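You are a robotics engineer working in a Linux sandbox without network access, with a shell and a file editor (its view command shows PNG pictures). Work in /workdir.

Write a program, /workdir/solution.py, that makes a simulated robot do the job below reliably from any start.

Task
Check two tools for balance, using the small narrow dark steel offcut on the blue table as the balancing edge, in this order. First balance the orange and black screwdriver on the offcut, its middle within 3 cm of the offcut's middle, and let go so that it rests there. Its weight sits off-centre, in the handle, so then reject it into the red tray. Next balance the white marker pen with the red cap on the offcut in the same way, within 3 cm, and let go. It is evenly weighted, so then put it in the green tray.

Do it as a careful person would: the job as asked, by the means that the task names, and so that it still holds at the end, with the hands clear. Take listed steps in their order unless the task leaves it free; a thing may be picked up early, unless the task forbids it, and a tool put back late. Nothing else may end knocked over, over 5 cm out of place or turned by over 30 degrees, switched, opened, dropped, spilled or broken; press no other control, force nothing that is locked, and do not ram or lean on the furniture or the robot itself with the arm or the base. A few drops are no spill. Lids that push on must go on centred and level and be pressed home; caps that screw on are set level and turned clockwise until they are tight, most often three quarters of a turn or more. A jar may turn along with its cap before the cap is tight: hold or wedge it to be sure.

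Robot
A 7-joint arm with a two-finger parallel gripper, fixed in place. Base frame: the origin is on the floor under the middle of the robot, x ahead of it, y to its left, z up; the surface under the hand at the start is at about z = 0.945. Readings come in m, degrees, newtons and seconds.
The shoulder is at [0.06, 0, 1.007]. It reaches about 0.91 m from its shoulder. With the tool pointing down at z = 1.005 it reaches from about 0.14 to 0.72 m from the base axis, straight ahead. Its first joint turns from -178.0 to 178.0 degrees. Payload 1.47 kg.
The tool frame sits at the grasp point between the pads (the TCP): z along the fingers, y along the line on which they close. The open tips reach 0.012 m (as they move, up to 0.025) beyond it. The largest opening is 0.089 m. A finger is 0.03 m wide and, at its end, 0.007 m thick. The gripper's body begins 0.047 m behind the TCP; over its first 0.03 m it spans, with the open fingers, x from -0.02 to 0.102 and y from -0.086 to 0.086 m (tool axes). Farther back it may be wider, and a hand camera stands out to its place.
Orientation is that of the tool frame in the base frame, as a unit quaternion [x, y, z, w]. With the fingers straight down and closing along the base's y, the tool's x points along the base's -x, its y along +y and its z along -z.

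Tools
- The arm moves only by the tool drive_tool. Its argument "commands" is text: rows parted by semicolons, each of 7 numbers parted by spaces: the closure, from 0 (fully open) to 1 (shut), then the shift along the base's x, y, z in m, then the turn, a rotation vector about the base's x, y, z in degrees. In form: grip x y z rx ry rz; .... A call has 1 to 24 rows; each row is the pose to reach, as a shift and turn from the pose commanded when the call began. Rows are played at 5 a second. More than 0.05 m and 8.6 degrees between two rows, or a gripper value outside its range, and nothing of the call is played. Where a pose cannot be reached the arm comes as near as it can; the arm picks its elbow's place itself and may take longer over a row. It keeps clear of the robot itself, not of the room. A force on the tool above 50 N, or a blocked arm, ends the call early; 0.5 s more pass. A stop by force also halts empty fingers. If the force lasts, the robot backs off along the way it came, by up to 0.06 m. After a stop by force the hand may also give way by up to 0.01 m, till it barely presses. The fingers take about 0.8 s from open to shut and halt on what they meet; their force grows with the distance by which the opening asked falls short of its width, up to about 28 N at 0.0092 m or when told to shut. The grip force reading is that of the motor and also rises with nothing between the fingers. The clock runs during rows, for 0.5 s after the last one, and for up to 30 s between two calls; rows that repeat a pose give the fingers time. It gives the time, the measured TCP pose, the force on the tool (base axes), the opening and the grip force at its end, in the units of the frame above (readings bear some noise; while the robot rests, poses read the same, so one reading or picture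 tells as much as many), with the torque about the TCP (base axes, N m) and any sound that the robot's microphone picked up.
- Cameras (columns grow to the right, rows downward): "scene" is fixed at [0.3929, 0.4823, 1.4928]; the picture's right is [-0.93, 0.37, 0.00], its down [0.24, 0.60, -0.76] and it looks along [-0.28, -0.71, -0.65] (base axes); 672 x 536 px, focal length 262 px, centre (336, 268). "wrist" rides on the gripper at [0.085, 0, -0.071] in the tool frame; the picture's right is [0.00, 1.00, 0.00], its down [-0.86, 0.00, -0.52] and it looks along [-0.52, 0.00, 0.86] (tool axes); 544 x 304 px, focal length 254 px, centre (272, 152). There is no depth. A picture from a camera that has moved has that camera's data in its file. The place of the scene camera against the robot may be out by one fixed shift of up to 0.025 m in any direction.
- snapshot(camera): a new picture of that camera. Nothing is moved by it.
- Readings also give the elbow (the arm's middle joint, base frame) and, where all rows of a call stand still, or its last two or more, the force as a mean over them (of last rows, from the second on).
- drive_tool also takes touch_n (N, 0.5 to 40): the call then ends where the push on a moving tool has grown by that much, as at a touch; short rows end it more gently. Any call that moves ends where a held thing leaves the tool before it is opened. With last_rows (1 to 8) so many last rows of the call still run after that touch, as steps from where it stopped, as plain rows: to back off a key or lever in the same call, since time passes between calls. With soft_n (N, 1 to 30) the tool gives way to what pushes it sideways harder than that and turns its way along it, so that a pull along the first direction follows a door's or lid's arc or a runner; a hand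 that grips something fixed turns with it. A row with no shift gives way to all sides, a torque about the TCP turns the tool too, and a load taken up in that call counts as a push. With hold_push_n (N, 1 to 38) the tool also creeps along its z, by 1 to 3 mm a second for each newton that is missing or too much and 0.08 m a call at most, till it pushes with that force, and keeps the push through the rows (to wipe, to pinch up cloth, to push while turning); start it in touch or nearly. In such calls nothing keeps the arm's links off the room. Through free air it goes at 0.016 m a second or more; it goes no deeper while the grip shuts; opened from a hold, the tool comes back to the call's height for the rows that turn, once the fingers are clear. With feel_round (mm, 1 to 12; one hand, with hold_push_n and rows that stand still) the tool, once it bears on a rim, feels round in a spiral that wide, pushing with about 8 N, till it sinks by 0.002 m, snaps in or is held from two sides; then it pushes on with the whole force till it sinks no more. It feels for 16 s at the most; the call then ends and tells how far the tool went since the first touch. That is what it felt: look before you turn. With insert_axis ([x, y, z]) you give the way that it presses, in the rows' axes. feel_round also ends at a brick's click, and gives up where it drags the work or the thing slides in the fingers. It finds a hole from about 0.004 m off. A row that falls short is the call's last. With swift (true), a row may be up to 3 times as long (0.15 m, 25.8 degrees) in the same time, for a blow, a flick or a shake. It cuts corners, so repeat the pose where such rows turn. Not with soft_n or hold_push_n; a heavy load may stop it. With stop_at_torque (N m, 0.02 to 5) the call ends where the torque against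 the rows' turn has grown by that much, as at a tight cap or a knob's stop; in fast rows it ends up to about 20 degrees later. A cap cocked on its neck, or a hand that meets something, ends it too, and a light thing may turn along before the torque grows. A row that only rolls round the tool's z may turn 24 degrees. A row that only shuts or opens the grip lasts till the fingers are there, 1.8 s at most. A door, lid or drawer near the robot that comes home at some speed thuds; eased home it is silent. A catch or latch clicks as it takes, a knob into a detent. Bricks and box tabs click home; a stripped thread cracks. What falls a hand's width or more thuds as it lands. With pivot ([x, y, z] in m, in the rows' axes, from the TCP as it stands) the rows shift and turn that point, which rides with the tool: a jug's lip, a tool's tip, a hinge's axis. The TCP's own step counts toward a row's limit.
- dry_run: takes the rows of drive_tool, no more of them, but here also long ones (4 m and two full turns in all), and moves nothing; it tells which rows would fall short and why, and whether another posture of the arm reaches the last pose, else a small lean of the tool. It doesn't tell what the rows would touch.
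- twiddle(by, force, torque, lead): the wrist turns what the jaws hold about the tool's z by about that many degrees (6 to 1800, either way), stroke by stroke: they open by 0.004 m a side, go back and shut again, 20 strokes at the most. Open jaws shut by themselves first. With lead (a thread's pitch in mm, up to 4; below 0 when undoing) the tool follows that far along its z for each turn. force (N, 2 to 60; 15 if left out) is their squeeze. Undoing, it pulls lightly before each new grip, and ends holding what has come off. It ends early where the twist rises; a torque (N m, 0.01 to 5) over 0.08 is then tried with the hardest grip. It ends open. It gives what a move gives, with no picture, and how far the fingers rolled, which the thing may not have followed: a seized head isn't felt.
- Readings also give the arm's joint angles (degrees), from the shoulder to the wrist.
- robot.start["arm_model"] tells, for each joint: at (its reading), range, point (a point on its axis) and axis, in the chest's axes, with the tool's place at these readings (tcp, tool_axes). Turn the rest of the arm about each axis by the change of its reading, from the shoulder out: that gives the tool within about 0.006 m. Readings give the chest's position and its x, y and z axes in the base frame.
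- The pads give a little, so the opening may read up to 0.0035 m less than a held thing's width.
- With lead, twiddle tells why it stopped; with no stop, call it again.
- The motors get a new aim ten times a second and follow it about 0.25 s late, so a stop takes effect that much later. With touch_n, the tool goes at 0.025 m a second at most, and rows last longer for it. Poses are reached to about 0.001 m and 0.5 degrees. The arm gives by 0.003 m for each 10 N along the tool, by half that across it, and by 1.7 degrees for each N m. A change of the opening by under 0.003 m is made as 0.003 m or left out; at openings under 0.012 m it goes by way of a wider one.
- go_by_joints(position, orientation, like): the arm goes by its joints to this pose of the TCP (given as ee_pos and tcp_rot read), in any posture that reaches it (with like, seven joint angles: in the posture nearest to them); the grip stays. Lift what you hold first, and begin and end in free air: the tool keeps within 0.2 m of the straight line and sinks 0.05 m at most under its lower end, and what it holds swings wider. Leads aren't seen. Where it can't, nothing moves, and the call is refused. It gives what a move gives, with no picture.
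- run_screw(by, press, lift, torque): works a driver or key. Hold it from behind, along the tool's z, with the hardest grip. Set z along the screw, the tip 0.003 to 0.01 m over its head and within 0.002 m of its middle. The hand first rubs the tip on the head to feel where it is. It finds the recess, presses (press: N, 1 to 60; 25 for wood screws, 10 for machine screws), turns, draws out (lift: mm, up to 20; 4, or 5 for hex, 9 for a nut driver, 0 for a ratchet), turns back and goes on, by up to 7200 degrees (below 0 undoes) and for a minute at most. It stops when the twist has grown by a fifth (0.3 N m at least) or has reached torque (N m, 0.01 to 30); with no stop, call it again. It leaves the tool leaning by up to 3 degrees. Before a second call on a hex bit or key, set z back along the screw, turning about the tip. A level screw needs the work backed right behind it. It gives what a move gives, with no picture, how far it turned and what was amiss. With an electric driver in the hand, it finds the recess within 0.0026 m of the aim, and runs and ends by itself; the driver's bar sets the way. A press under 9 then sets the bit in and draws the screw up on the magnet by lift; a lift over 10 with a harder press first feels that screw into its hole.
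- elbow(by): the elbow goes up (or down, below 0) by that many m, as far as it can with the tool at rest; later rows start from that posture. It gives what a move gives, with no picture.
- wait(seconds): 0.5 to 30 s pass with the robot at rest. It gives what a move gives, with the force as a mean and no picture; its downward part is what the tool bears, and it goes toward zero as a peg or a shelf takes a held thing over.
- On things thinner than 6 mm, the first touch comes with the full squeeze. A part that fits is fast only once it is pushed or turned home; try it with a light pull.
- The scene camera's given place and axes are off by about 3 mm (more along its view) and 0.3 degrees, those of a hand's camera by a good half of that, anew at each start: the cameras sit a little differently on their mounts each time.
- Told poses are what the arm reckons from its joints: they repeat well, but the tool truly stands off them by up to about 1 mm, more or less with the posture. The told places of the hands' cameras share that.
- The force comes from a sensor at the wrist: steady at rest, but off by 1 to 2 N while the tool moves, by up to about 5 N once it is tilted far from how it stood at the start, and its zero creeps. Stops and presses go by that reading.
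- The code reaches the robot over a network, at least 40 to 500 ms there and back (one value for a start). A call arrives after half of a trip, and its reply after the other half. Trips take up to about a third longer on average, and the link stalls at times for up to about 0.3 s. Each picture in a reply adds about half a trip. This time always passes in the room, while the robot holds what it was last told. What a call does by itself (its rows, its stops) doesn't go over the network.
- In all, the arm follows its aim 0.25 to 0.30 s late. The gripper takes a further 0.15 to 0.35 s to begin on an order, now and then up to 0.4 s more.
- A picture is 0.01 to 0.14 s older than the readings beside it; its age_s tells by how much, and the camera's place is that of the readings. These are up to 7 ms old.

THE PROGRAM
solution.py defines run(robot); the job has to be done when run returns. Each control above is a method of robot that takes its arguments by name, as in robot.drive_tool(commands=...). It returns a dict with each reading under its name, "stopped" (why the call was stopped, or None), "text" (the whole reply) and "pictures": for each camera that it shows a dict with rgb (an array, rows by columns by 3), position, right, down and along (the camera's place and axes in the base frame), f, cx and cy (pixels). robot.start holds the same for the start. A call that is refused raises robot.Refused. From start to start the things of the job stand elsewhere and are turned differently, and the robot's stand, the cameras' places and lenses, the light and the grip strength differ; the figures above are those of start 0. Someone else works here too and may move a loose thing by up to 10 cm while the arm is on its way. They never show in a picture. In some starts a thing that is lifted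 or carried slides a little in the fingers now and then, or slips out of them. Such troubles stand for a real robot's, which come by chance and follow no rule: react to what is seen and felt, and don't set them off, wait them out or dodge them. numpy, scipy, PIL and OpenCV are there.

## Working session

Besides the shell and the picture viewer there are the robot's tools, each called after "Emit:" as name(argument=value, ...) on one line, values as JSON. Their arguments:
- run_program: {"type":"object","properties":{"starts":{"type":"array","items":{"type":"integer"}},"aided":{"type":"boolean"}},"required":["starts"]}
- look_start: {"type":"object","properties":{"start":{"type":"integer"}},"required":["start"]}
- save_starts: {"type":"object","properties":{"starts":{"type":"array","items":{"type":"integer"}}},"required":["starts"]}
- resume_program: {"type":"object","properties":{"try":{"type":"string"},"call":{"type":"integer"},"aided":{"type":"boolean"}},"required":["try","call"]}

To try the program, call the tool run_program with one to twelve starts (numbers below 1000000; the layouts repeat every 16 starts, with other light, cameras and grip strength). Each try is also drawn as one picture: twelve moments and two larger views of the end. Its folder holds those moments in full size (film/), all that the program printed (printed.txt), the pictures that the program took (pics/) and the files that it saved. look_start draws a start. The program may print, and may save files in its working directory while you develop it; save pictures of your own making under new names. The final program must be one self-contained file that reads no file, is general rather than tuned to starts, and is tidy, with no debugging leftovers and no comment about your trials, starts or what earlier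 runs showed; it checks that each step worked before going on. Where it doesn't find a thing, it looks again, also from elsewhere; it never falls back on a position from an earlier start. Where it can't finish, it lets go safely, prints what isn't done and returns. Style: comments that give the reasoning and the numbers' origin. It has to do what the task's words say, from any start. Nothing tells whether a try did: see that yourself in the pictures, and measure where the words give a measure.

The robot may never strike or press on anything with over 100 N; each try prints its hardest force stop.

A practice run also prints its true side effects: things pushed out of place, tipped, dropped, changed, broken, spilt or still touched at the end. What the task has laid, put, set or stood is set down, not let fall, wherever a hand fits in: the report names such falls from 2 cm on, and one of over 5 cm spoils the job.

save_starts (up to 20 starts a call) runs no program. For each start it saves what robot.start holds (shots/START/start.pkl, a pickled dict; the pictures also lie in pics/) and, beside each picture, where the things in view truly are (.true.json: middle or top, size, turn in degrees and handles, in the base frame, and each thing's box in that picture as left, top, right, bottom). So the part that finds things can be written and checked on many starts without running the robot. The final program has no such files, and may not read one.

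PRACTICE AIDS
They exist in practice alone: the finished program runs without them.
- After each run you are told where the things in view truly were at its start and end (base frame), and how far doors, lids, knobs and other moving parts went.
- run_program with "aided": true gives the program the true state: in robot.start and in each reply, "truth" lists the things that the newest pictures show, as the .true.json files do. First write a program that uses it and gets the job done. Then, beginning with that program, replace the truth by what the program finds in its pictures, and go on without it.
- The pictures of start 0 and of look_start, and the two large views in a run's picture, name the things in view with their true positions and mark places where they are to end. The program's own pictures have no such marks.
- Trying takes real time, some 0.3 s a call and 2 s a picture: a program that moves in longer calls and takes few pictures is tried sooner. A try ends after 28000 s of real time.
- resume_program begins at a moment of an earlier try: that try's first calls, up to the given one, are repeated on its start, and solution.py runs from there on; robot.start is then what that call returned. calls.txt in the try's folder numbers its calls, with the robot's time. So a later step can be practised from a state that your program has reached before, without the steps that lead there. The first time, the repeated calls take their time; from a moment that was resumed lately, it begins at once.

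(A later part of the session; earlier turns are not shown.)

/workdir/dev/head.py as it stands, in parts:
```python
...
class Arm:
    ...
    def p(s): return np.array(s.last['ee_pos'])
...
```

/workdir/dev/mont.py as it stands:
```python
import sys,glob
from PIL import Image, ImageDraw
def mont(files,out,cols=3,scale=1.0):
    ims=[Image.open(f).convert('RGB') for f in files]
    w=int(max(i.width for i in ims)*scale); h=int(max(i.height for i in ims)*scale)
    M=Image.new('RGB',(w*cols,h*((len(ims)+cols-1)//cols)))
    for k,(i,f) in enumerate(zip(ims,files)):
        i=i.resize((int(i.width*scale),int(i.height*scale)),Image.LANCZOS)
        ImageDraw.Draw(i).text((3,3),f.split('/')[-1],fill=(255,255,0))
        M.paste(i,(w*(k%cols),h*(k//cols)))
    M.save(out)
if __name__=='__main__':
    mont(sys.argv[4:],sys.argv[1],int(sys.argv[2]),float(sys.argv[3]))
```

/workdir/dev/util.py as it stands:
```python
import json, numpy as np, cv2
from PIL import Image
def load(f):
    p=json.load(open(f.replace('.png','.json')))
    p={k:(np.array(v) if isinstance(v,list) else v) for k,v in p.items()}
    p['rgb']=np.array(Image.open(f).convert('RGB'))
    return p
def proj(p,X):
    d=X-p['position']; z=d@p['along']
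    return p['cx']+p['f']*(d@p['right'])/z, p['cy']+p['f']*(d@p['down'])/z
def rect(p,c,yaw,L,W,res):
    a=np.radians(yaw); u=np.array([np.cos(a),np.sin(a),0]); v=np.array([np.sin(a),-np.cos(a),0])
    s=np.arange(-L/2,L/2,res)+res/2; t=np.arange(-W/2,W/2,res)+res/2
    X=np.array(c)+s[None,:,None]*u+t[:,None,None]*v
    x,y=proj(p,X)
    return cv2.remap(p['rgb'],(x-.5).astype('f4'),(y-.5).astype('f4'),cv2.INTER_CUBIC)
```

Emit:
run_program(starts=[3,4,5,8,10,13,14,15,17,27,28,34], aided=true)

```text
start 3: the program ran to its end; ended at 21 s after 16 calls; force stops 0; side effects: none; picture: runs/008_start3/film.png
truly, at the start (base frame, m): cross screwdriver middle [0.584, -0.151, 0.96], turned -135.0 degrees; steel offcut middle [0.636, 0.027, 0.95], turned -7.0 degrees; red scrap tray middle [0.269, -0.339, 0.975], turned -135.0 degrees; marker pen middle [0.466, -0.101, 0.954], turned -135.0 degrees; green finished work tray middle [0.504, -0.585, 0.965], turned -107.0 degrees; flange nut middle [0.634, -0.322, 0.99], turned -135.0 degrees
truly, at the end (base frame, m): cross screwdriver middle [0.584, -0.151, 0.96], turned -135.0 degrees; steel offcut middle [0.636, 0.027, 0.95], turned -7.0 degrees; red scrap tray middle [0.269, -0.339, 0.975], turned -135.0 degrees; marker pen middle [0.466, -0.101, 0.954], turned -135.0 degrees; green finished work tray middle [0.504, -0.585, 0.965], turned -107.0 degrees; clamp bar middle [0.767, -0.189, 0.978], turned -135.0 degrees; flange nut middle [0.634, -0.322, 0.99], turned -135.0 degrees; steel coupon middle [0.775, -0.198, 0.971], turned -135.0 degrees; steel clamping fixture middle [0.802, -0.225, 0.976], turned -135.0 degrees; steel coupon middle [0.828, -0.251, 0.971], turned -135.0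 degrees; clamp bar middle [0.837, -0.26, 0.978], turned -135.0 degrees; flange nut middle [0.704, -0.393, 0.99], turned -135.0 degrees; flange nut middle [0.899, -0.056, 0.99], turned -135.0 degrees; flange nut middle [0.97, -0.127, 0.99], turned -135.0 degrees
3.3 [-49.9, 14.0, -3.5, 75.2, 1.0, 59.9, -0.4] [0.4561, -0.5218, 1.1887] [ 0.45623867 -0.52207123  1.18773531]
red scrap tray [-54.0, -18.6, -3.3, 95.5, -1.1, 90.9, 0.8] [-0.    -0.    -0.002] None
steel offcut [-25.3, -15.5, 20.0, 128.2, 15.2, 36.0, -17.0] [-0.    -0.001  0.   ] None
steel offcut [-23.3, -16.6, 30.2, 127.7, 9.0, 36.4, -0.3] [-0.  0. -0.] None
marker pen [-33.0, -29.1, 8.4, 129.6, 7.9, 64.7, -13.7] [ 0.002  0.001 -0.   ] None
marker pen [-30.6, -30.6, 19.3, 129.2, 10.2, 65.8, -1.6] [-0.    -0.001 -0.   ] None
cross screwdriver [-33.4, -20.7, 9.2, 131.2, 11.0, 39.8, -14.5] [-0.001 -0.     0.   ] None
cross screwdriver [-33.4, -22.4, 22.0, 131.8, 8.7, 38.5, 0.3] [0.    0.001 0.001] None

start 4: the program ran to its end; ended at 17 s after 16 calls; force stops 0; side effects: none; picture: runs/008_start4/film.png
truly, at the start (base frame, m): cross screwdriver middle [0.725, 0.211, 0.96], turned -135.0 degrees; steel offcut middle [0.461, -0.018, 0.95], turned 95.0 degrees; red scrap tray middle [0.243, -0.328, 0.975], turned -49.0 degrees; marker pen middle [0.658, -0.08, 0.954], turned -135.0 degrees; green finished work tray middle [0.565, -0.604, 0.965], turned 153.0 degrees
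truly, at the end (base frame, m): cross screwdriver middle [0.725, 0.211, 0.96], turned -135.0 degrees; steel offcut middle [0.461, -0.018, 0.95], turned 95.0 degrees; red scrap tray middle [0.243, -0.328, 0.975], turned -49.0 degrees; marker pen middle [0.658, -0.08, 0.954], turned -135.0 degrees; green finished work tray middle [0.565, -0.604, 0.965], turned 153.0 degrees; flange nut middle [0.899, -0.056, 0.99], turned -135.0 degrees
3.7 [-48.5, 28.5, -2.5, 54.1, 1.4, 66.3, -0.5] [0.5149, -0.5431, 1.1881] [ 0.51432609 -0.543392    1.18773531]
red scrap tray [-53.7, -18.0, -5.4, 93.8, -1.9, 94.6, 1.5] [-0.001 -0.    -0.001] None
steel offcut [-29.0, -30.6, 13.9, 129.4, 10.5, 68.5, -16.5] [-0.     0.001  0.001] None
steel offcut [-24.4, -32.7, 23.3, 129.4, 13.1, 69.0, -3.8] [-0. -0. -0.] None
marker pen [-32.5, -9.8, 17.7, 122.2, 10.9, 36.8, -13.8] [ 0.    -0.001  0.001] None
marker pen [-29.3, -10.6, 26.4, 122.8, 3.0, 35.8, 3.7] [-0.  0. -0.] None
cross screwdriver [-18.9, 9.9, 33.6, 101.7, -4.7, 38.8, -2.0] [ 0.     0.    -0.001] None
cross screwdriver [-9.6, 10.0, 34.8, 101.1, -13.1, 40.4, 13.2] [-0.  0.  0.] None

start 5: the program ran to its end; ended at 21 s after 16 calls; force stops 0; side effects: none; picture: runs/008_start5/film.png
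truly, at the start (base frame, m): cross screwdriver middle [0.518, 0.202, 0.96], turned -90.0 degrees; steel offcut middle [0.409, 0.116, 0.95], turned 143.0 degrees; red scrap tray middle [0.498, -0.108, 0.975], turned 158.0 degrees; marker pen middle [0.46, 0.444, 0.954], turned -90.0 degrees; green finished work tray middle [0.82, -0.097, 0.965], turned -77.0 degrees
truly, at the end (base frame, m): cross screwdriver middle [0.518, 0.202, 0.96], turned -90.0 degrees; steel offcut middle [0.409, 0.116, 0.95], turned 143.0 degrees; red scrap tray middle [0.498, -0.108, 0.975], turned 158.0 degrees; marker pen middle [0.46, 0.444, 0.954], turned -90.0 degrees; green finished work tray middle [0.82, -0.097, 0.965], turned -77.0 degrees; flange nut middle [0.676, 0.17, 0.99], turned -90.0 degrees; clamp bar middle [0.676, 0.358, 0.978], turned -90.0 degrees; steel coupon middle [0.688, 0.358, 0.971], turned -90.0 degrees; steel clamping fixture middle [0.726, 0.358, 0.976], turned -90.0 degrees; flange nut middle [0.776, 0.17, 0.99], turned -90.0 degrees; steel coupon middle [0.764, 0.358, 0.971], turned -90.0 degrees; clamp bar middle [0.776, 0.358, 0.978], turned -90.0 degrees; flange nut middle [0.676, 0.546, 0.99], turned -90.0 degrees
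3.5 [-5.9, 22.1, -2.1, 63.9, 1.1, 63.1, -0.7] [0.7417, -0.0878, 1.1873] [ 0.7416346  -0.0869981   1.18773531]
red scrap tray [-7.7, -20.6, -4.3, 100.2, -2.3, 81.4, 2.0] [-0.001  0.001 -0.   ] None
steel offcut [3.1, -31.1, 4.7, 129.0, 4.3, 73.7, -11.9] [ 0.    -0.     0.001] None
steel offcut [7.3, -32.3, 14.9, 129.1, 8.0, 74.0, 0.7] [0. 0. 0.] None
marker pen [17.7, -11.1, 22.6, 123.1, 13.1, 37.5, -15.4] [-0.     0.    -0.001] None
marker pen [19.8, -12.5, 32.3, 123.7, 6.3, 36.1, 1.2] [ 0.001 -0.001  0.   ] None
cross screwdriver [8.2, -24.5, 6.9, 130.9, 9.0, 48.7, -12.9] [-0.001  0.001  0.   ] None
cross screwdriver [10.5, -25.3, 17.6, 130.6, 7.2, 49.1, 1.1] [ 0.001 -0.002 -0.001] None

start 8: the program ran to its end; ended at 16 s after 16 calls; force stops 0; side effects: none; picture: runs/008_start8/film.png
truly, at the start (base frame, m): cross screwdriver middle [0.778, -0.017, 0.96], turned -135.0 degrees; steel offcut middle [0.578, -0.194, 0.95], turned -69.0 degrees; red scrap tray middle [0.27, -0.389, 0.975], turned -44.0 degrees; marker pen middle [0.636, 0.032, 0.954], turned -135.0 degrees; green finished work tray middle [0.506, -0.619, 0.965], turned -32.0 degrees; flange nut middle [0.634, -0.393, 0.99], turned -135.0 degrees; clamp bar middle [0.767, -0.26, 0.978], turned -135.0 degrees; steel coupon middle [0.775, -0.269, 0.971], turned -135.0 degrees
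truly, at the end (base frame, m): cross screwdriver middle [0.778, -0.017, 0.96], turned -135.0 degrees; steel offcut middle [0.578, -0.194, 0.95], turned -69.0 degrees; red scrap tray middle [0.27, -0.389, 0.975], turned -44.0 degrees; marker pen middle [0.636, 0.032, 0.954], turned -135.0 degrees; green finished work tray middle [0.506, -0.619, 0.965], turned -32.0 degrees; flange nut middle [0.899, -0.127, 0.99], turned -135.0 degrees; clamp bar middle [0.767, -0.26, 0.978], turned -135.0 degrees; steel coupon middle [0.775, -0.269, 0.971], turned -135.0 degrees; flange nut middle [0.97, -0.198, 0.99], turned -135.0 degrees; steel clamping fixture middle [0.802, -0.295, 0.976], turned -135.0 degrees; steel coupon middle [0.829, -0.322, 0.971], turned -135.0 degrees; clamp bar middle [0.837, -0.331, 0.978], turned -135.0 degrees; flange nut middle [0.634, -0.393, 0.99], turned -135.0 degrees
3.5 [-54.3, 21.2, 0.1, 65.1, 0.0, 62.7, 0.1] [0.4599, -0.5549, 1.1884] [ 0.45981746 -0.55490361  1.18773531]
red scrap tray [-55.8, -20.3, -4.1, 99.4, -2.2, 83.0, 1.4] [-0.001  0.001 -0.001] None
steel offcut [-34.4, -18.8, 6.4, 131.9, 9.7, 36.6, -13.1] [ 0.     0.    -0.001] None
steel offcut [-34.8, -20.2, 19.2, 132.2, 6.3, 36.3, 1.6] [-0.    -0.001  0.   ] None
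marker pen [-22.9, -15.3, 18.2, 127.4, 14.0, 36.9, -16.0] [0. 0. 0.] None
marker pen [-20.7, -16.7, 28.0, 127.7, 8.6, 36.1, -0.3] [ 0.    -0.001  0.   ] None
cross screwdriver [-26.1, 13.3, 21.9, 95.9, -3.3, 40.9, -3.2] [ 0.    -0.     0.001] None
cross screwdriver [-16.1, 13.6, 22.2, 95.5, -12.0, 41.9, 12.4] [-0.    -0.001 -0.001] None

start 10: the program ran to its end; ended at 19 s after 16 calls; force stops 0; side effects: none; picture: runs/008_start10/film.png
truly, at the start (base frame, m): cross screwdriver middle [0.513, -0.143, 0.96], turned -135.0 degrees; steel offcut middle [0.373, -0.417, 0.95], turned -133.0 degrees; red scrap tray middle [0.258, -0.329, 0.975], turned -135.0 degrees; marker pen middle [0.631, 0.045, 0.954], turned -135.0 degrees; green finished work tray middle [0.477, -0.643, 0.965], turned -134.0 degrees; flange nut middle [0.563, -0.393, 0.99], turned -135.0 degrees; clamp bar middle [0.696, -0.26, 0.978], turned -135.0 degrees; steel coupon middle [0.705, -0.269, 0.971], turned -135.0 degrees
truly, at the end (base frame, m): cross screwdriver middle [0.513, -0.143, 0.96], turned -135.0 degrees; steel offcut middle [0.373, -0.417, 0.95], turned -133.0 degrees; red scrap tray middle [0.201, -0.373, 0.975], turned -136.0 degrees; marker pen middle [0.631, 0.045, 0.954], turned -135.0 degrees; green finished work tray middle [0.477, -0.643, 0.965], turned -134.0 degrees; clamp bar middle [0.696, -0.26, 0.978], turned -135.0 degrees; steel coupon middle [0.705, -0.269, 0.971], turned -135.0 degrees; flange nut middle [0.563, -0.393, 0.99], turned -135.0 degrees; steel clamping fixture middle [0.731, -0.295, 0.976], turned -135.0 degrees; flange nut middle [0.829, -0.127, 0.99], turned -135.0 degrees; steel coupon middle [0.758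, -0.322, 0.971], turned -135.0 degrees; clamp bar middle [0.767, -0.331, 0.978], turned -135.0 degrees; flange nut middle [0.634, -0.464, 0.99], turned -135.0 degrees; flange nut middle [0.899, -0.198, 0.99], turned -135.0 degrees
3.4 [-56.5, 22.2, -0.7, 63.8, 0.2, 63.0, -0.2] [0.4342, -0.5772, 1.1874] [ 0.43401418 -0.57671732  1.18773531]
red scrap tray [-55.2, -18.4, -2.9, 94.4, -0.9, 93.3, 1.1] [-0.001  0.001  0.   ] None
steel offcut [-54.5, -21.9, -5.3, 131.8, 1.5, 43.2, -7.7] [ 0.    -0.001  0.001] None
steel offcut [-51.9, -22.5, 5.5, 133.0, -1.5, 41.8, 7.6] [ 0.     0.    -0.001] None
marker pen [-20.4, -15.8, 16.9, 127.8, 13.8, 37.3, -16.0] [0. 0. 0.] None
marker pen [-18.3, -17.4, 27.2, 128.5, 8.1, 36.1, 0.6] [ 0. -0. -0.] None
cross screwdriver [-31.2, -26.0, 4.6, 130.1, 7.1, 54.4, -12.7] [-0.001 -0.     0.   ] None
cross screwdriver [-29.8, -26.7, 16.8, 129.5, 7.1, 54.9, 1.2] [0.001 0.    0.001] None

start 13: the program ran to its end; ended at 19 s after 16 calls; force stops 0; side effects: none; picture: runs/008_start13/film.png
truly, at the start (base frame, m): cross screwdriver middle [0.825, 0.089, 0.96], turned -135.0 degrees; steel offcut middle [0.552, -0.143, 0.95], turned -137.0 degrees; red scrap tray middle [0.289, -0.303, 0.975], turned -52.0 degrees; marker pen middle [0.56, 0.013, 0.954], turned -135.0 degrees; green finished work tray middle [0.467, -0.563, 0.965], turned -39.0 degrees; flange nut middle [0.634, -0.322, 0.99], turned -135.0 degrees
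truly, at the end (base frame, m): cross screwdriver middle [0.825, 0.089, 0.96], turned -135.0 degrees; steel offcut middle [0.552, -0.143, 0.95], turned -137.0 degrees; red scrap tray middle [0.289, -0.303, 0.975], turned -52.0 degrees; marker pen middle [0.56, 0.013, 0.954], turned -135.0 degrees; green finished work tray middle [0.467, -0.563, 0.965], turned -39.0 degrees; flange nut middle [0.899, -0.056, 0.99], turned -135.0 degrees; clamp bar middle [0.767, -0.189, 0.978], turned -135.0 degrees; steel coupon middle [0.775, -0.198, 0.971], turned -135.0 degrees; flange nut middle [0.97, -0.127, 0.99], turned -135.0 degrees; steel clamping fixture middle [0.802, -0.225, 0.976], turned -135.0 degrees; steel coupon middle [0.828, -0.251, 0.971], turned -135.0 degrees; clamp bar middle [0.837, -0.26, 0.978], turned -135.0 degrees; cover glass drawer middle [1.17, 0.124, 1.047], slid to -0.0 (shut 0.0, open 0.082)
truly, parts that move: cover glass drawer slides from 0 (shut) to 82 (open) mm: -0 at the start, -0 to -0 on the way, -0 at the end
3.5 [-61.9, 5.1, 8.3, 86.9, -1.0, 56.9, 0.7] [0.4211, -0.4986, 1.1877] [ 0.42071654 -0.49897644  1.18773531]
red scrap tray [-60.2, -18.2, 5.3, 93.9, 1.7, 93.9, -1.6] [-0.001 -0.     0.   ] None
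steel offcut [-43.2, -23.4, 17.0, 131.3, 15.6, 46.6, -18.4] [ 0.001 -0.    -0.001] None
steel offcut [-42.0, -26.8, 28.9, 132.3, 15.1, 45.6, -4.8] [-0.  0.  0.] None
marker pen [-33.6, -26.3, 23.1, 130.9, 19.9, 50.5, -21.6] [-0.001 -0.     0.   ] None
marker pen [-31.7, -29.7, 34.2, 131.0, 20.5, 50.1, -8.6] [ 0.001  0.    -0.001] None
cross screwdriver [-28.2, 28.4, 40.3, 80.1, -22.4, 47.2, 7.7] [ 0.    -0.     0.001] None
cross screwdriver [-17.1, 27.6, 37.8, 80.4, -27.0, 47.8, 19.1] [-0.     0.    -0.001] None

start 14: the program ran to its end; ended at 16 s after 16 calls; force stops 0; side effects: none; picture: runs/008_start14/film.png
truly, at the start (base frame, m): cross screwdriver middle [0.662, 0.039, 0.96], turned -135.0 degrees; steel offcut middle [0.38, -0.159, 0.95], turned -45.0 degrees; red scrap tray middle [0.229, -0.291, 0.975], turned -138.0 degrees; marker pen middle [0.501, 0.056, 0.954], turned -135.0 degrees; green finished work tray middle [0.496, -0.548, 0.965], turned -131.0 degrees; flange nut middle [0.598, -0.287, 0.99], turned -135.0 degrees
truly, at the end (base frame, m): cross screwdriver middle [0.662, 0.039, 0.96], turned -135.0 degrees; steel offcut middle [0.38, -0.159, 0.95], turned -45.0 degrees; red scrap tray middle [0.229, -0.291, 0.975], turned -138.0 degrees; marker pen middle [0.501, 0.056, 0.954], turned -135.0 degrees; green finished work tray middle [0.496, -0.548, 0.965], turned -131.0 degrees; clamp bar middle [0.731, -0.154, 0.978], turned -135.0 degrees; flange nut middle [0.864, -0.021, 0.99], turned -135.0 degrees; steel coupon middle [0.74, -0.163, 0.971], turned -135.0 degrees; steel clamping fixture middle [0.767, -0.19, 0.976], turned -135.0 degrees; steel coupon middle [0.793, -0.216, 0.971], turned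 -135.0 degrees; flange nut middle [0.598, -0.287, 0.99], turned -135.0 degrees; clamp bar middle [0.802, -0.225, 0.978], turned -135.0 degrees; flange nut middle [0.935, -0.092, 0.99], turned -135.0 degrees
4.0 [-47.7, 6.3, -4.1, 85.3, 0.6, 57.4, -0.4] [0.4466, -0.4861, 1.1881] [ 0.44681367 -0.48617865  1.18773531]
red scrap tray [-53.5, -16.7, -4.6, 91.2, -1.7, 100.9, 1.5] [-0. -0. -0.] None
steel offcut [-39.9, -31.4, 3.5, 129.0, 3.2, 75.4, -10.8] [ 0.     0.001 -0.001] None
steel offcut [-36.9, -32.6, 14.2, 128.8, 7.8, 76.0, 0.7] [-0.    -0.001  0.   ] None
marker pen [-22.7, -28.9, 17.4, 129.8, 14.1, 60.9, -18.6] [0. 0. 0.] None
marker pen [-20.1, -32.1, 28.0, 129.9, 16.6, 61.5, -6.6] [-0. -0.  0.] None
cross screwdriver [-26.4, -10.7, 22.6, 122.1, 12.9, 37.2, -14.9] [-0.001  0.001 -0.   ] None
cross screwdriver [-23.7, -11.3, 31.7, 121.9, 4.9, 37.0, 2.4] [ 0. -0. -0.] None

start 15: the program ran to its end; ended at 17 s after 16 calls; force stops 0; side effects: none; picture: runs/008_start15/film.png
truly, at the start (base frame, m): cross screwdriver middle [0.525, 0.024, 0.96], turned -135.0 degrees; steel offcut middle [0.357, -0.098, 0.95], turned -112.0 degrees; red scrap tray middle [0.244, -0.302, 0.975], turned -130.0 degrees; marker pen middle [0.454, -0.147, 0.954], turned -135.0 degrees; green finished work tray middle [0.512, -0.581, 0.965], turned -100.0 degrees
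truly, at the end (base frame, m): cross screwdriver middle [0.525, 0.024, 0.96], turned -135.0 degrees; steel offcut middle [0.357, -0.098, 0.95], turned -112.0 degrees; red scrap tray middle [0.244, -0.302, 0.975], turned -130.0 degrees; marker pen middle [0.454, -0.147, 0.954], turned -135.0 degrees; green finished work tray middle [0.512, -0.581, 0.965], turned -100.0 degrees; clamp bar middle [0.767, -0.189, 0.978], turned -135.0 degrees; steel coupon middle [0.775, -0.198, 0.971], turned -135.0 degrees; flange nut middle [0.634, -0.322, 0.99], turned -135.0 degrees; flange nut middle [0.899, -0.056, 0.99], turned -135.0 degrees
3.8 [-51.4, 14.3, -0.9, 75.0, 0.4, 59.7, -0.2] [0.463, -0.5186, 1.1874] [ 0.46349058 -0.51864608  1.18773531]
red scrap tray [-52.1, -17.4, -4.7, 92.4, -1.7, 98.0, 1.6] [ 0.001  0.001 -0.   ] None
steel offcut [-39.4, -33.2, 8.7, 128.2, 4.9, 83.4, -14.3] [-0. -0.  0.] None
steel offcut [-34.2, -35.1, 17.9, 128.3, 10.3, 83.9, -2.1] [ 0. -0.  0.] None
marker pen [-40.0, -28.8, 8.4, 129.2, 7.9, 65.3, -13.7] [-0.001 -0.001 -0.   ] None
marker pen [-35.4, -30.7, 18.5, 129.6, 9.4, 64.8, -0.6] [0.    0.001 0.   ] None
cross screwdriver [-27.2, -27.9, 17.9, 129.5, 15.2, 57.5, -19.0] [ 0.001 -0.     0.   ] None
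cross screwdriver [-24.8, -30.7, 28.5, 129.4, 16.9, 58.2, -6.5] [-0.001  0.    -0.   ] None

start 17: the program ran to its end; ended at 18 s after 16 calls; force stops 0; side effects: none; picture: runs/008_start17/film.png
truly, at the start (base frame, m): cross screwdriver middle [0.706, 0.095, 0.96], turned -135.0 degrees; steel offcut middle [0.388, -0.078, 0.95], turned 100.0 degrees; red scrap tray middle [0.214, -0.302, 0.975], turned 33.0 degrees; marker pen middle [0.625, 0.116, 0.954], turned -135.0 degrees; green finished work tray middle [0.451, -0.492, 0.965], turned -39.0 degrees; flange nut middle [0.598, -0.287, 0.99], turned -135.0 degrees; flange nut middle [0.669, -0.358, 0.99], turned -135.0 degrees; clamp bar middle [0.731, -0.154, 0.978], turned -135.0 degrees; steel coupon middle [0.74, -0.163, 0.971], turned -135.0 degrees
truly, at the end (base frame, m): cross screwdriver middle [0.706, 0.095, 0.96], turned -135.0 degrees; steel offcut middle [0.388, -0.078, 0.95], turned 100.0 degrees; red scrap tray middle [0.214, -0.302, 0.975], turned 33.0 degrees; marker pen middle [0.625, 0.116, 0.954], turned -135.0 degrees; green finished work tray middle [0.451, -0.492, 0.965], turned -39.0 degrees; flange nut middle [0.864, -0.021, 0.99], turned -135.0 degrees; clamp bar middle [0.731, -0.154, 0.978], turned -135.0 degrees; steel coupon middle [0.74, -0.163, 0.971], turned -135.0 degrees; steel clamping fixture middle [0.767, -0.189, 0.976], turned -135.0 degrees; flange nut middle [0.935, -0.092, 0.99], turned -135.0 degrees; steel coupon middle [0.793, -0.216, 0.971], turned -135.0 degrees; clamp bar middle [0.802, -0.225, 0.978], turned -135.0 degrees
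3.6 [-50.1, -8.1, -1.3, 101.6, 0.1, 55.6, -0.1] [0.4021, -0.4296, 1.1876] [ 0.40184795 -0.43015139  1.18773531]
red scrap tray [-53.4, -17.1, -6.9, 91.6, -2.6, 100.2, 2.2] [-0. -0.  0.] None
steel offcut [-34.4, -32.3, 8.9, 128.5, 5.8, 79.4, -14.1] [-0.     0.001 -0.   ] None
steel offcut [-31.0, -34.8, 19.2, 128.7, 11.0, 79.8, -2.8] [-0. -0.  0.] None
marker pen [-21.6, -16.0, 24.7, 127.0, 17.1, 38.0, -18.3] [-0.     0.     0.001] None
marker pen [-22.1, -18.4, 37.0, 127.4, 13.7, 36.9, -3.6] [-0.    -0.    -0.001] None
cross screwdriver [-28.3, 0.0, 30.9, 111.4, 5.5, 37.9, -9.5] [ 0.001 -0.     0.   ] None
cross screwdriver [-22.0, -0.3, 35.9, 111.9, -4.9, 37.6, 8.8] [-0.    -0.    -0.001] None

start 27: the program ran to its end; ended at 15 s after 16 calls; force stops 0; side effects: none; picture: runs/008_start27/film.png
truly, at the start (base frame, m): cross screwdriver middle [0.638, 0.072, 0.96], turned -135.0 degrees; steel offcut middle [0.522, -0.103, 0.95], turned 75.0 degrees; red scrap tray middle [0.269, -0.339, 0.975], turned -135.0 degrees; marker pen middle [0.529, 0.025, 0.954], turned -135.0 degrees; green finished work tray middle [0.448, -0.558, 0.965], turned 51.0 degrees; flange nut middle [0.634, -0.322, 0.99], turned -135.0 degrees
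truly, at the end (base frame, m): cross screwdriver middle [0.638, 0.072, 0.96], turned -135.0 degrees; steel offcut middle [0.522, -0.103, 0.95], turned 75.0 degrees; red scrap tray middle [0.269, -0.339, 0.975], turned -135.0 degrees; marker pen middle [0.529, 0.025, 0.954], turned -135.0 degrees; green finished work tray middle [0.448, -0.558, 0.965], turned 51.0 degrees; clamp bar middle [0.767, -0.19, 0.978], turned -135.0 degrees; flange nut middle [0.899, -0.057, 0.99], turned -135.0 degrees; steel clamping fixture middle [0.802, -0.225, 0.976], turned -135.0 degrees
3.8 [-43.2, 2.1, -12.3, 90.5, 0.5, 56.5, -0.4] [0.4027, -0.4933, 1.1879] [ 0.4028989  -0.49313811  1.18773531]
red scrap tray [-42.8, -19.2, -11.1, 95.4, -4.7, 91.0, 4.2] [ 0.001  0.001 -0.   ] None
steel offcut [-22.6, -25.6, 1.7, 131.2, 4.5, 53.5, -10.3] [-0. -0.  0.] None
steel offcut [-20.7, -26.8, 13.3, 131.8, 5.4, 53.0, 2.6] [-0.001  0.    -0.   ] None
marker pen [-15.1, -26.4, 8.5, 130.8, 8.8, 54.5, -14.0] [ 0.001 -0.001  0.001] None
marker pen [-11.5, -27.6, 18.5, 130.8, 9.0, 54.8, -0.4] [ 0.    -0.001 -0.001] None
cross screwdriver [-12.6, -13.6, 12.4, 125.0, 10.3, 38.4, -12.9] [ 0.     0.001 -0.   ] None
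cross screwdriver [-10.2, -14.9, 22.0, 126.1, 4.3, 36.6, 2.9] [ 0. -0.  0.] None

start 28: the program ran to its end; ended at 20 s after 16 calls; force stops 0; side effects: none; picture: runs/008_start28/film.png
truly, at the start (base frame, m): cross screwdriver middle [0.498, 0.006, 0.96], turned -135.0 degrees; steel offcut middle [0.513, -0.143, 0.95], turned -46.0 degrees; red scrap tray middle [0.26, -0.286, 0.975], turned -132.0 degrees; marker pen middle [0.703, 0.222, 0.954], turned -135.0 degrees; green finished work tray middle [0.449, -0.562, 0.965], turned 136.0 degrees
truly, at the end (base frame, m): cross screwdriver middle [0.498, 0.006, 0.96], turned -135.0 degrees; steel offcut middle [0.513, -0.143, 0.95], turned -46.0 degrees; red scrap tray middle [0.26, -0.286, 0.975], turned -132.0 degrees; marker pen middle [0.703, 0.222, 0.954], turned -135.0 degrees; green finished work tray middle [0.449, -0.562, 0.965], turned 136.0 degrees; clamp bar middle [0.767, -0.189, 0.978], turned -135.0 degrees; steel coupon middle [0.775, -0.198, 0.971], turned -135.0 degrees; flange nut middle [0.634, -0.322, 0.99], turned -135.0 degrees
3.6 [-61.2, 2.8, 6.1, 89.7, -0.2, 56.5, 0.3] [0.4042, -0.4968, 1.1875] [ 0.40403779 -0.49704175  1.18773531]
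red scrap tray [-59.5, -16.6, 3.3, 91.5, 1.0, 99.2, -1.1] [-0.    -0.001 -0.001] None
steel offcut [-43.3, -26.9, 15.0, 131.5, 13.5, 53.6, -17.0] [-0.     0.001  0.001] None
steel offcut [-41.3, -29.2, 26.3, 131.4, 14.4, 53.6, -4.3] [0. 0. 0.] None
marker pen [-27.8, 7.5, 43.6, 105.7, -4.2, 38.5, -2.5] [ 0. -0. -0.] None
marker pen [-18.9, 6.9, 45.2, 106.6, -12.5, 37.8, 13.4] [-0.001 -0.     0.   ] None
cross screwdriver [-33.1, -29.6, 20.0, 128.4, 15.8, 63.7, -19.8] [0.001 0.    0.   ] None
cross screwdriver [-28.4, -32.8, 28.9, 128.6, 17.3, 64.2, -7.6] [-0.001 -0.001  0.   ] None

start 34: the program ran to its end; ended at 23 s after 16 calls; force stops 0; side effects: none; picture: runs/008_start34/film.png
truly, at the start (base frame, m): cross screwdriver middle [0.747, 0.182, 0.96], turned -135.0 degrees; steel offcut middle [0.469, -0.182, 0.95], turned 0.0 degrees; red scrap tray middle [0.278, -0.315, 0.975], turned -36.0 degrees; marker pen middle [0.59, 0.055, 0.954], turned -135.0 degrees; green finished work tray middle [0.535, -0.539, 0.965], turned -33.0 degrees
truly, at the end (base frame, m): cross screwdriver middle [0.747, 0.182, 0.96], turned -135.0 degrees; steel offcut middle [0.469, -0.182, 0.95], turned 0.0 degrees; red scrap tray middle [0.278, -0.315, 0.975], turned -36.0 degrees; marker pen middle [0.59, 0.055, 0.954], turned -135.0 degrees; green finished work tray middle [0.535, -0.539, 0.965], turned -33.0 degrees; flange nut middle [0.935, -0.021, 0.99], turned -135.0 degrees; clamp bar middle [0.802, -0.154, 0.978], turned -135.0 degrees; steel coupon middle [0.811, -0.163, 0.971], turned -135.0 degrees
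3.5 [-43.9, 10.4, -5.5, 80.2, 1.5, 58.5, -0.8] [0.4827, -0.4802, 1.1881] [ 0.48276754 -0.4797299   1.18773531]
red scrap tray [-50.1, -18.4, -3.7, 94.5, -1.5, 93.3, 1.0] [ 0.     0.001 -0.001] None
steel offcut [-36.5, -27.1, 3.6, 130.7, 5.0, 58.8, -10.5] [-0. -0. -0.] None
steel offcut [-32.2, -28.5, 13.2, 131.1, 5.9, 58.1, 1.9] [-0.    -0.     0.001] None
marker pen [-19.9, -22.0, 16.6, 131.4, 14.9, 42.4, -17.4] [-0.     0.    -0.001] None
marker pen [-17.1, -24.5, 26.8, 132.3, 13.1, 40.9, -3.0] [-0.    -0.     0.001] None
cross screwdriver [-17.3, 12.7, 29.8, 97.5, -5.5, 40.7, -1.4] [ 0.001 -0.     0.   ] None
cross screwdriver [-7.8, 12.3, 30.4, 98.1, -13.7, 40.9, 13.3] [-0.001 -0.    -0.   ] None
```

```bash
cd /workdir; ls runs/008_start3 runs/008_start3/pics | tr '\n' ' '; F=""; for s in 3 4 8 10 13 15 17 28; do F="$F $(ls runs/008_start$s/pics/*wrist.png | sed -n '2p;3p;4p;6p;9p')"; done; python3 dev/mont.py pics/m.png 5 0.72 $F
```

```text
runs/008_start3: calls.txt film film.png log.json pics printed.txt solution.py  runs/008_start3/pics: 000_scene.json 000_scene.png 000_wrist.json 000_wrist.png 002_wrist.json 002_wrist.png 005_wrist.json 005_wrist.png 007_wrist.json 007_wrist.png 010_wrist.json 010_wrist.png 012_wrist.json 012_wrist.png 015_wrist.json 015_wrist.png 017_wrist.json 017_wrist.png 019_wrist.json 019_wrist.png 
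```

View /workdir/pics/m.png

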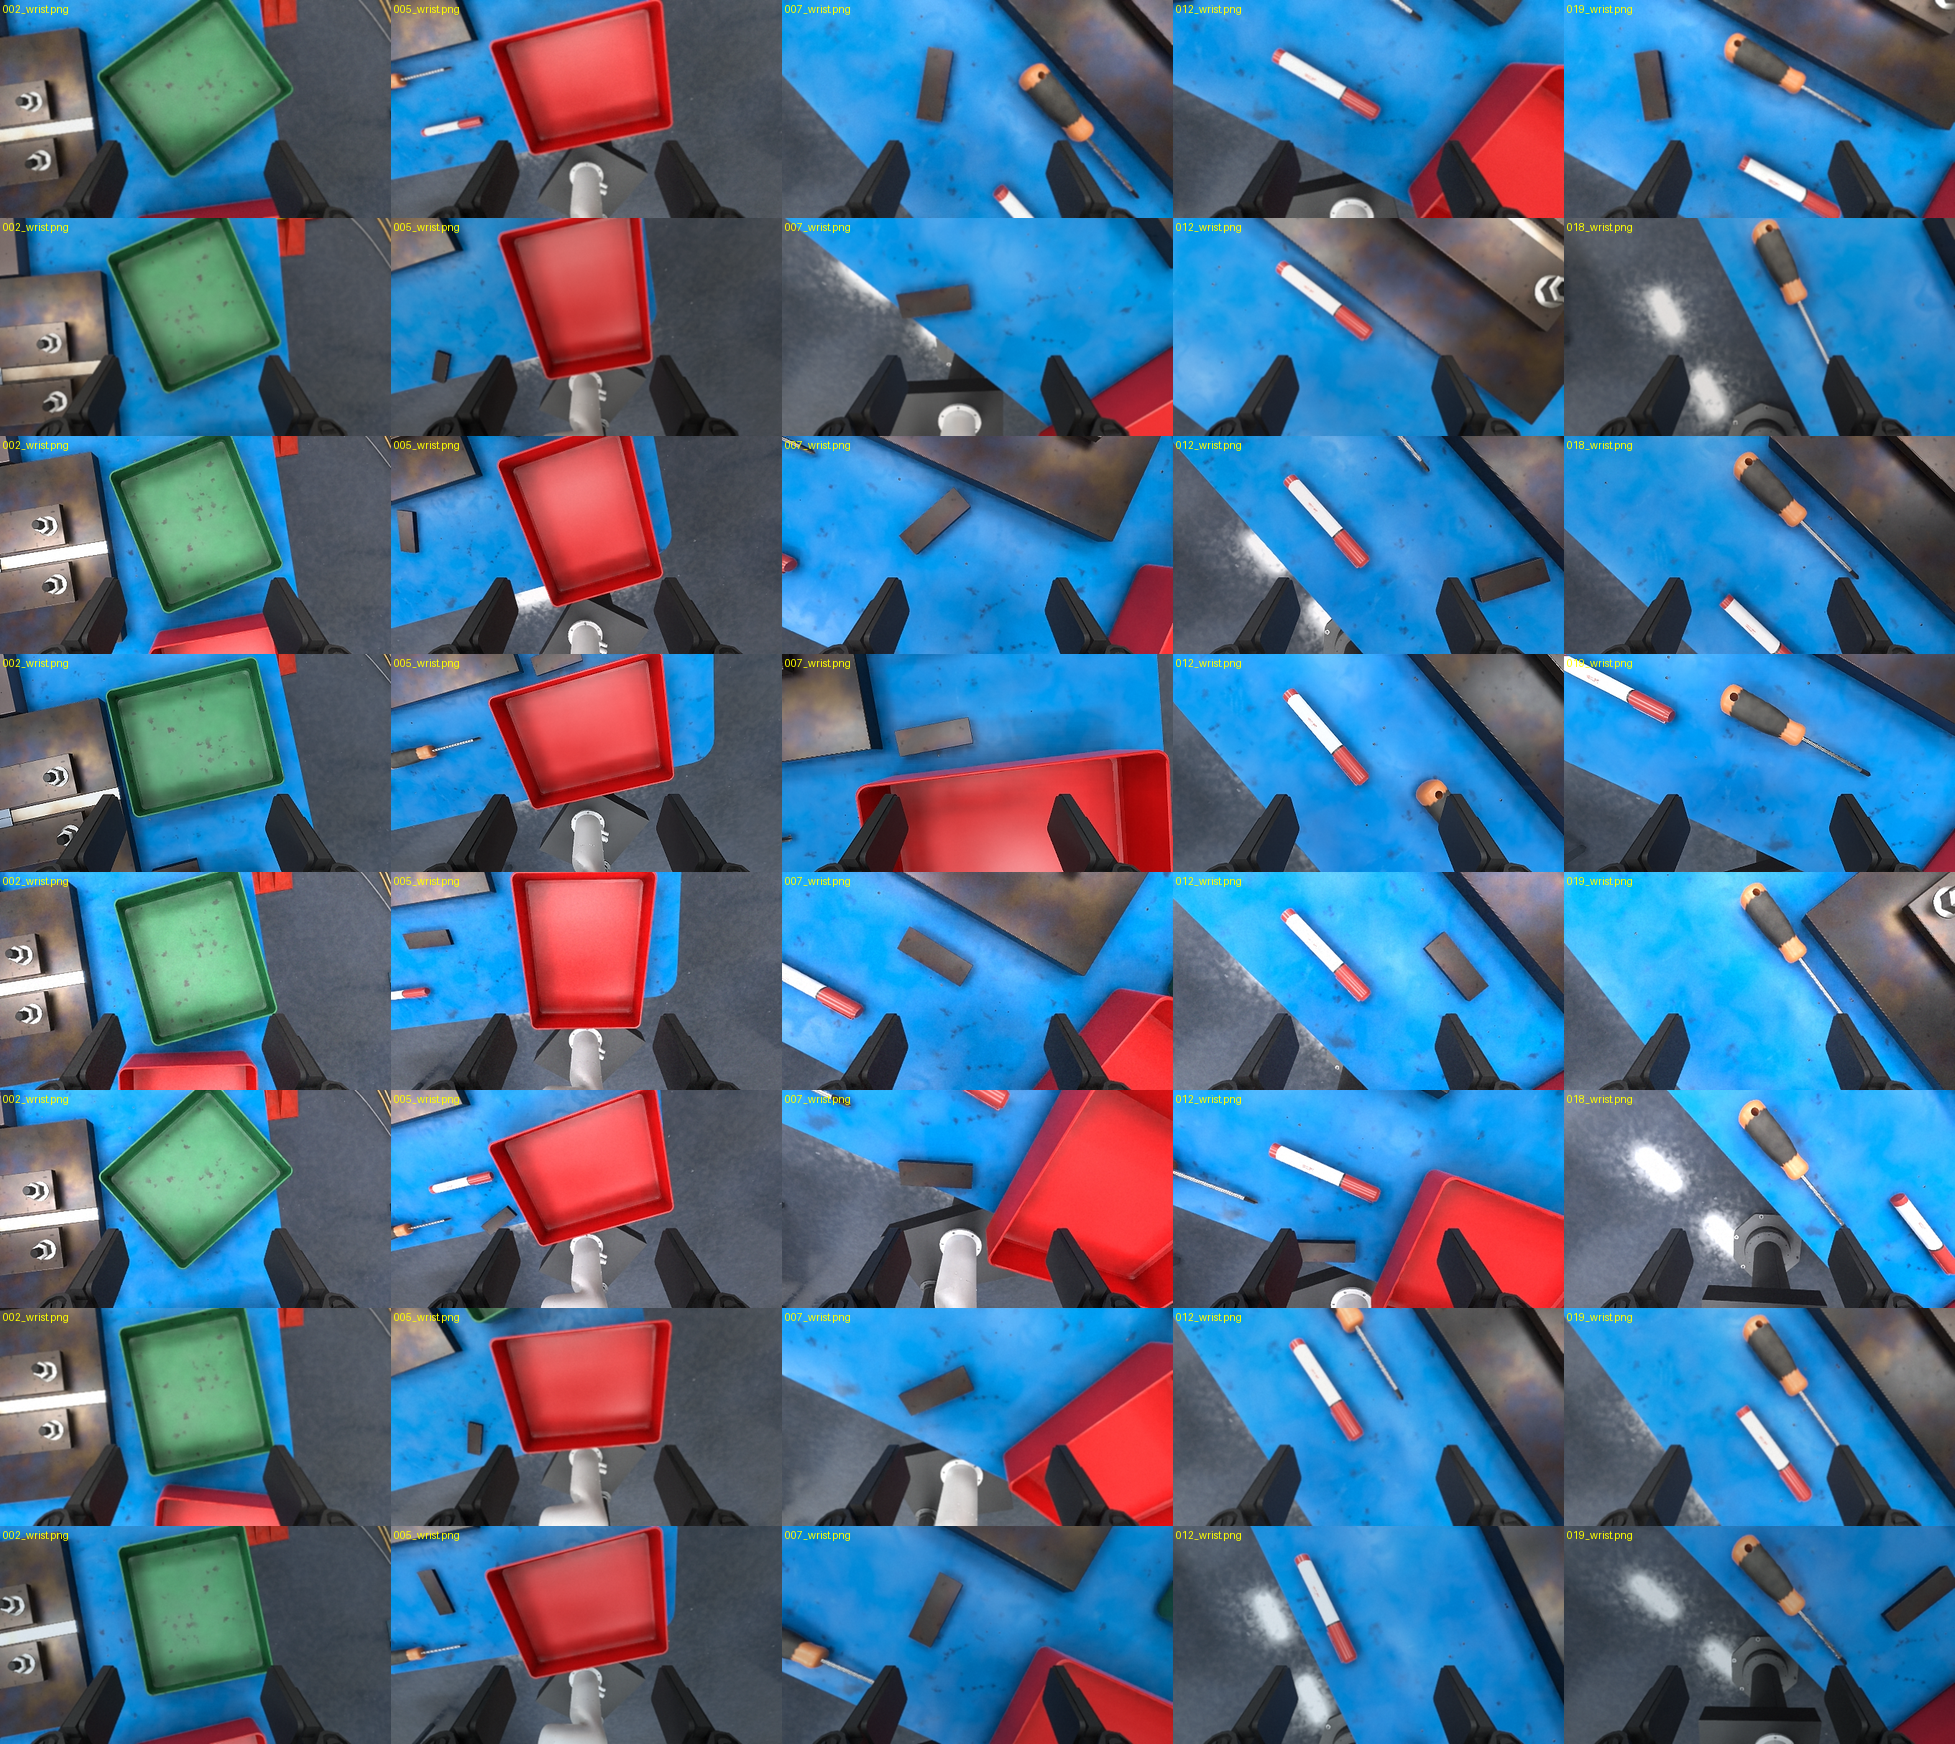

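```bash
cd /workdir; cat >> dev/util.py <<'EOF'
import glob,os,pickle
def dataset():
    """list of (tag, picture, truth dict, opening, ee, rot, kind)"""
    out=[]
    for d in sorted(glob.glob('/workdir/runs/008_*')):
        log=json.load(open(d+'/log.json')); files=sorted(glob.glob(d+'/pics/*wrist.png'))[1:]
        for e,f in zip(log,files):
            out.append(dict(tag=e['tag'],file=f,pic=load(f),truth={t['name']:t for t in e['truth']},opening=e['opening'],ee=e['ee'],rot=e['rot'],run=d))
    return out
def starts():
    out=[]
    for d in sorted(glob.glob('/workdir/shots/*'),key=lambda s:int(s.split('/')[-1])):
        if not os.path.exists(d+'/start.pkl'): continue
        s=pickle.load(open(d+'/start.pkl','rb'))
        T={}
        for c in ['wrist','scene']:
            for t in json.load(open(f'{d}/pics/000_{c}.true.json'))['things']: T[t['name']]=t
        out.append(dict(n=int(d.split('/')[-1]),start=s,truth=T))
    return out
EOF
python3 - <<'EOF'
import sys; sys.path.insert(0,'dev')
from util import *
D=dataset()
def samp(p,t,s,w,dz):
    a=np.radians(t['yaw']); u=np.array([np.cos(a),np.sin(a),0]); v=np.array([-np.sin(a),np.cos(a),0])
    S,W=np.meshgrid(s,w); X=np.array(t['centre'])+S[...,None]*u+W[...,None]*v+[0,0,dz]
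    x,y=proj(p,X.reshape(-1,3)); ok=(x>0)&(x<543)&(y>0)&(y<190)
    return p['rgb'][y[ok].astype(int),x[ok].astype(int)]
L=np.linspace
spec={'orange':('cross screwdriver',L(-.017,-.007,6),L(-.007,.007,7),0.004),'grip':('cross screwdriver',L(-.07,-.035,9),L(-.01,.01,7),0.005),
'white':('marker pen',L(-.05,.01,12),L(-.004,.004,5),0.003),'cap':('marker pen',L(.03,.06,12),L(-.004,.004,5),0.003),
'steel':('steel offcut',L(-.036,.036,12),L(-.01,.01,7),0.005),'blue':('marker pen',L(-.05,.05,12),np.array([-.018,.018]),-0.009),
'red':('red scrap tray',L(-.125,.125,22),L(-.095,.095,22),0.0),'green':('green finished work tray',L(-.115,.115,22),L(-.095,.095,22),0.0)}
for k,(n,s,w,dz) in spec.items():
    c=np.vstack([samp(e['pic'],e['truth'][n],s,w,dz) for e in D if e['tag']==n and n in e['truth']]).astype(float)
    R,G,B=c.T; M=c.max(1)
    q=lambda x: np.round(np.percentile(x,[1,10,50,90,99]),2)
    print(k,len(c),'V',q(M),'(B-R)/V',q((B-R)/M),'(G-B)/V',q((G-B)/M),'(R-G)/V',q((R-G)/M))
out=[]
for e in D:
    if 'tray' in e['tag'] and e['run'][-2:] in('t3','13'):
        t=e['truth'][e['tag']]; c=list(t['centre']); c[2]=t['foot_top_z'][1]
        im=rect(e['pic'],c,t['yaw'],0.32,0.26,0.0005).copy(); l,w=t['size'][:2]
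        cv2.rectangle(im,(int(320-l*1000),int(260-w*1000)),(int(320+l*1000),int(260+w*1000)),(255,255,0),1); out.append(im[:520,:640])
Image.fromarray(np.vstack([np.hstack(out[:2]),np.hstack(out[2:4])])).save('pics/m.png')
EOF
```

```text
orange 1008 V [190. 225. 254. 255. 255.] (B-R)/V [-0.57 -0.49 -0.42 -0.32 -0.25] (G-B)/V [0.16 0.17 0.19 0.22 0.25] (R-G)/V [0.06 0.12 0.22 0.29 0.35]
grip 1512 V [ 61.  79. 101. 124. 135.] (B-R)/V [-0.14 -0.1  -0.05 -0.01  0.03] (G-B)/V [-0.03  0.    0.03  0.06  0.08] (R-G)/V [-0.03 -0.01  0.02  0.05  0.07]
white 1440 V [212.39 238.   254.   255.   255.  ] (B-R)/V [-0.15 -0.02  0.    0.04  0.07] (G-B)/V [-0.03 -0.03  0.    0.01  0.02] (R-G)/V [-0.05 -0.02  0.    0.02  0.15]
cap 1440 V [176. 194. 228. 255. 255.] (B-R)/V [-0.66 -0.63 -0.52 -0.4  -0.31] (G-B)/V [-0.01 -0.    0.01  0.02  0.03] (R-G)/V [0.31 0.4  0.51 0.61 0.65]
steel 2016 V [ 58.  70.  93. 147. 177.] (B-R)/V [-0.24 -0.18 -0.1  -0.03  0.03] (G-B)/V [-0.1  -0.03  0.01  0.05  0.07] (R-G)/V [0.02 0.05 0.09 0.15 0.19]
blue 576 V [142.  178.5 211.  250.  255. ] (B-R)/V [0.6  0.66 0.81 0.93 0.99] (G-B)/V [-0.4  -0.38 -0.35 -0.32 -0.28] (R-G)/V [-0.6  -0.55 -0.45 -0.34 -0.29]
red 5576 V [112. 160. 227. 255. 255.] (B-R)/V [-0.94 -0.79 -0.65 -0.52 -0.44] (G-B)/V [-0.02 -0.02 -0.01  0.01  0.01] (R-G)/V [0.44 0.53 0.66 0.79 0.95]
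green 5337 V [101.36 126.   167.   202.   218.  ] (B-R)/V [0.06 0.09 0.13 0.16 0.18] (G-B)/V [0.16 0.22 0.25 0.29 0.32] (R-G)/V [-0.47 -0.43 -0.39 -0.33 -0.24]
```

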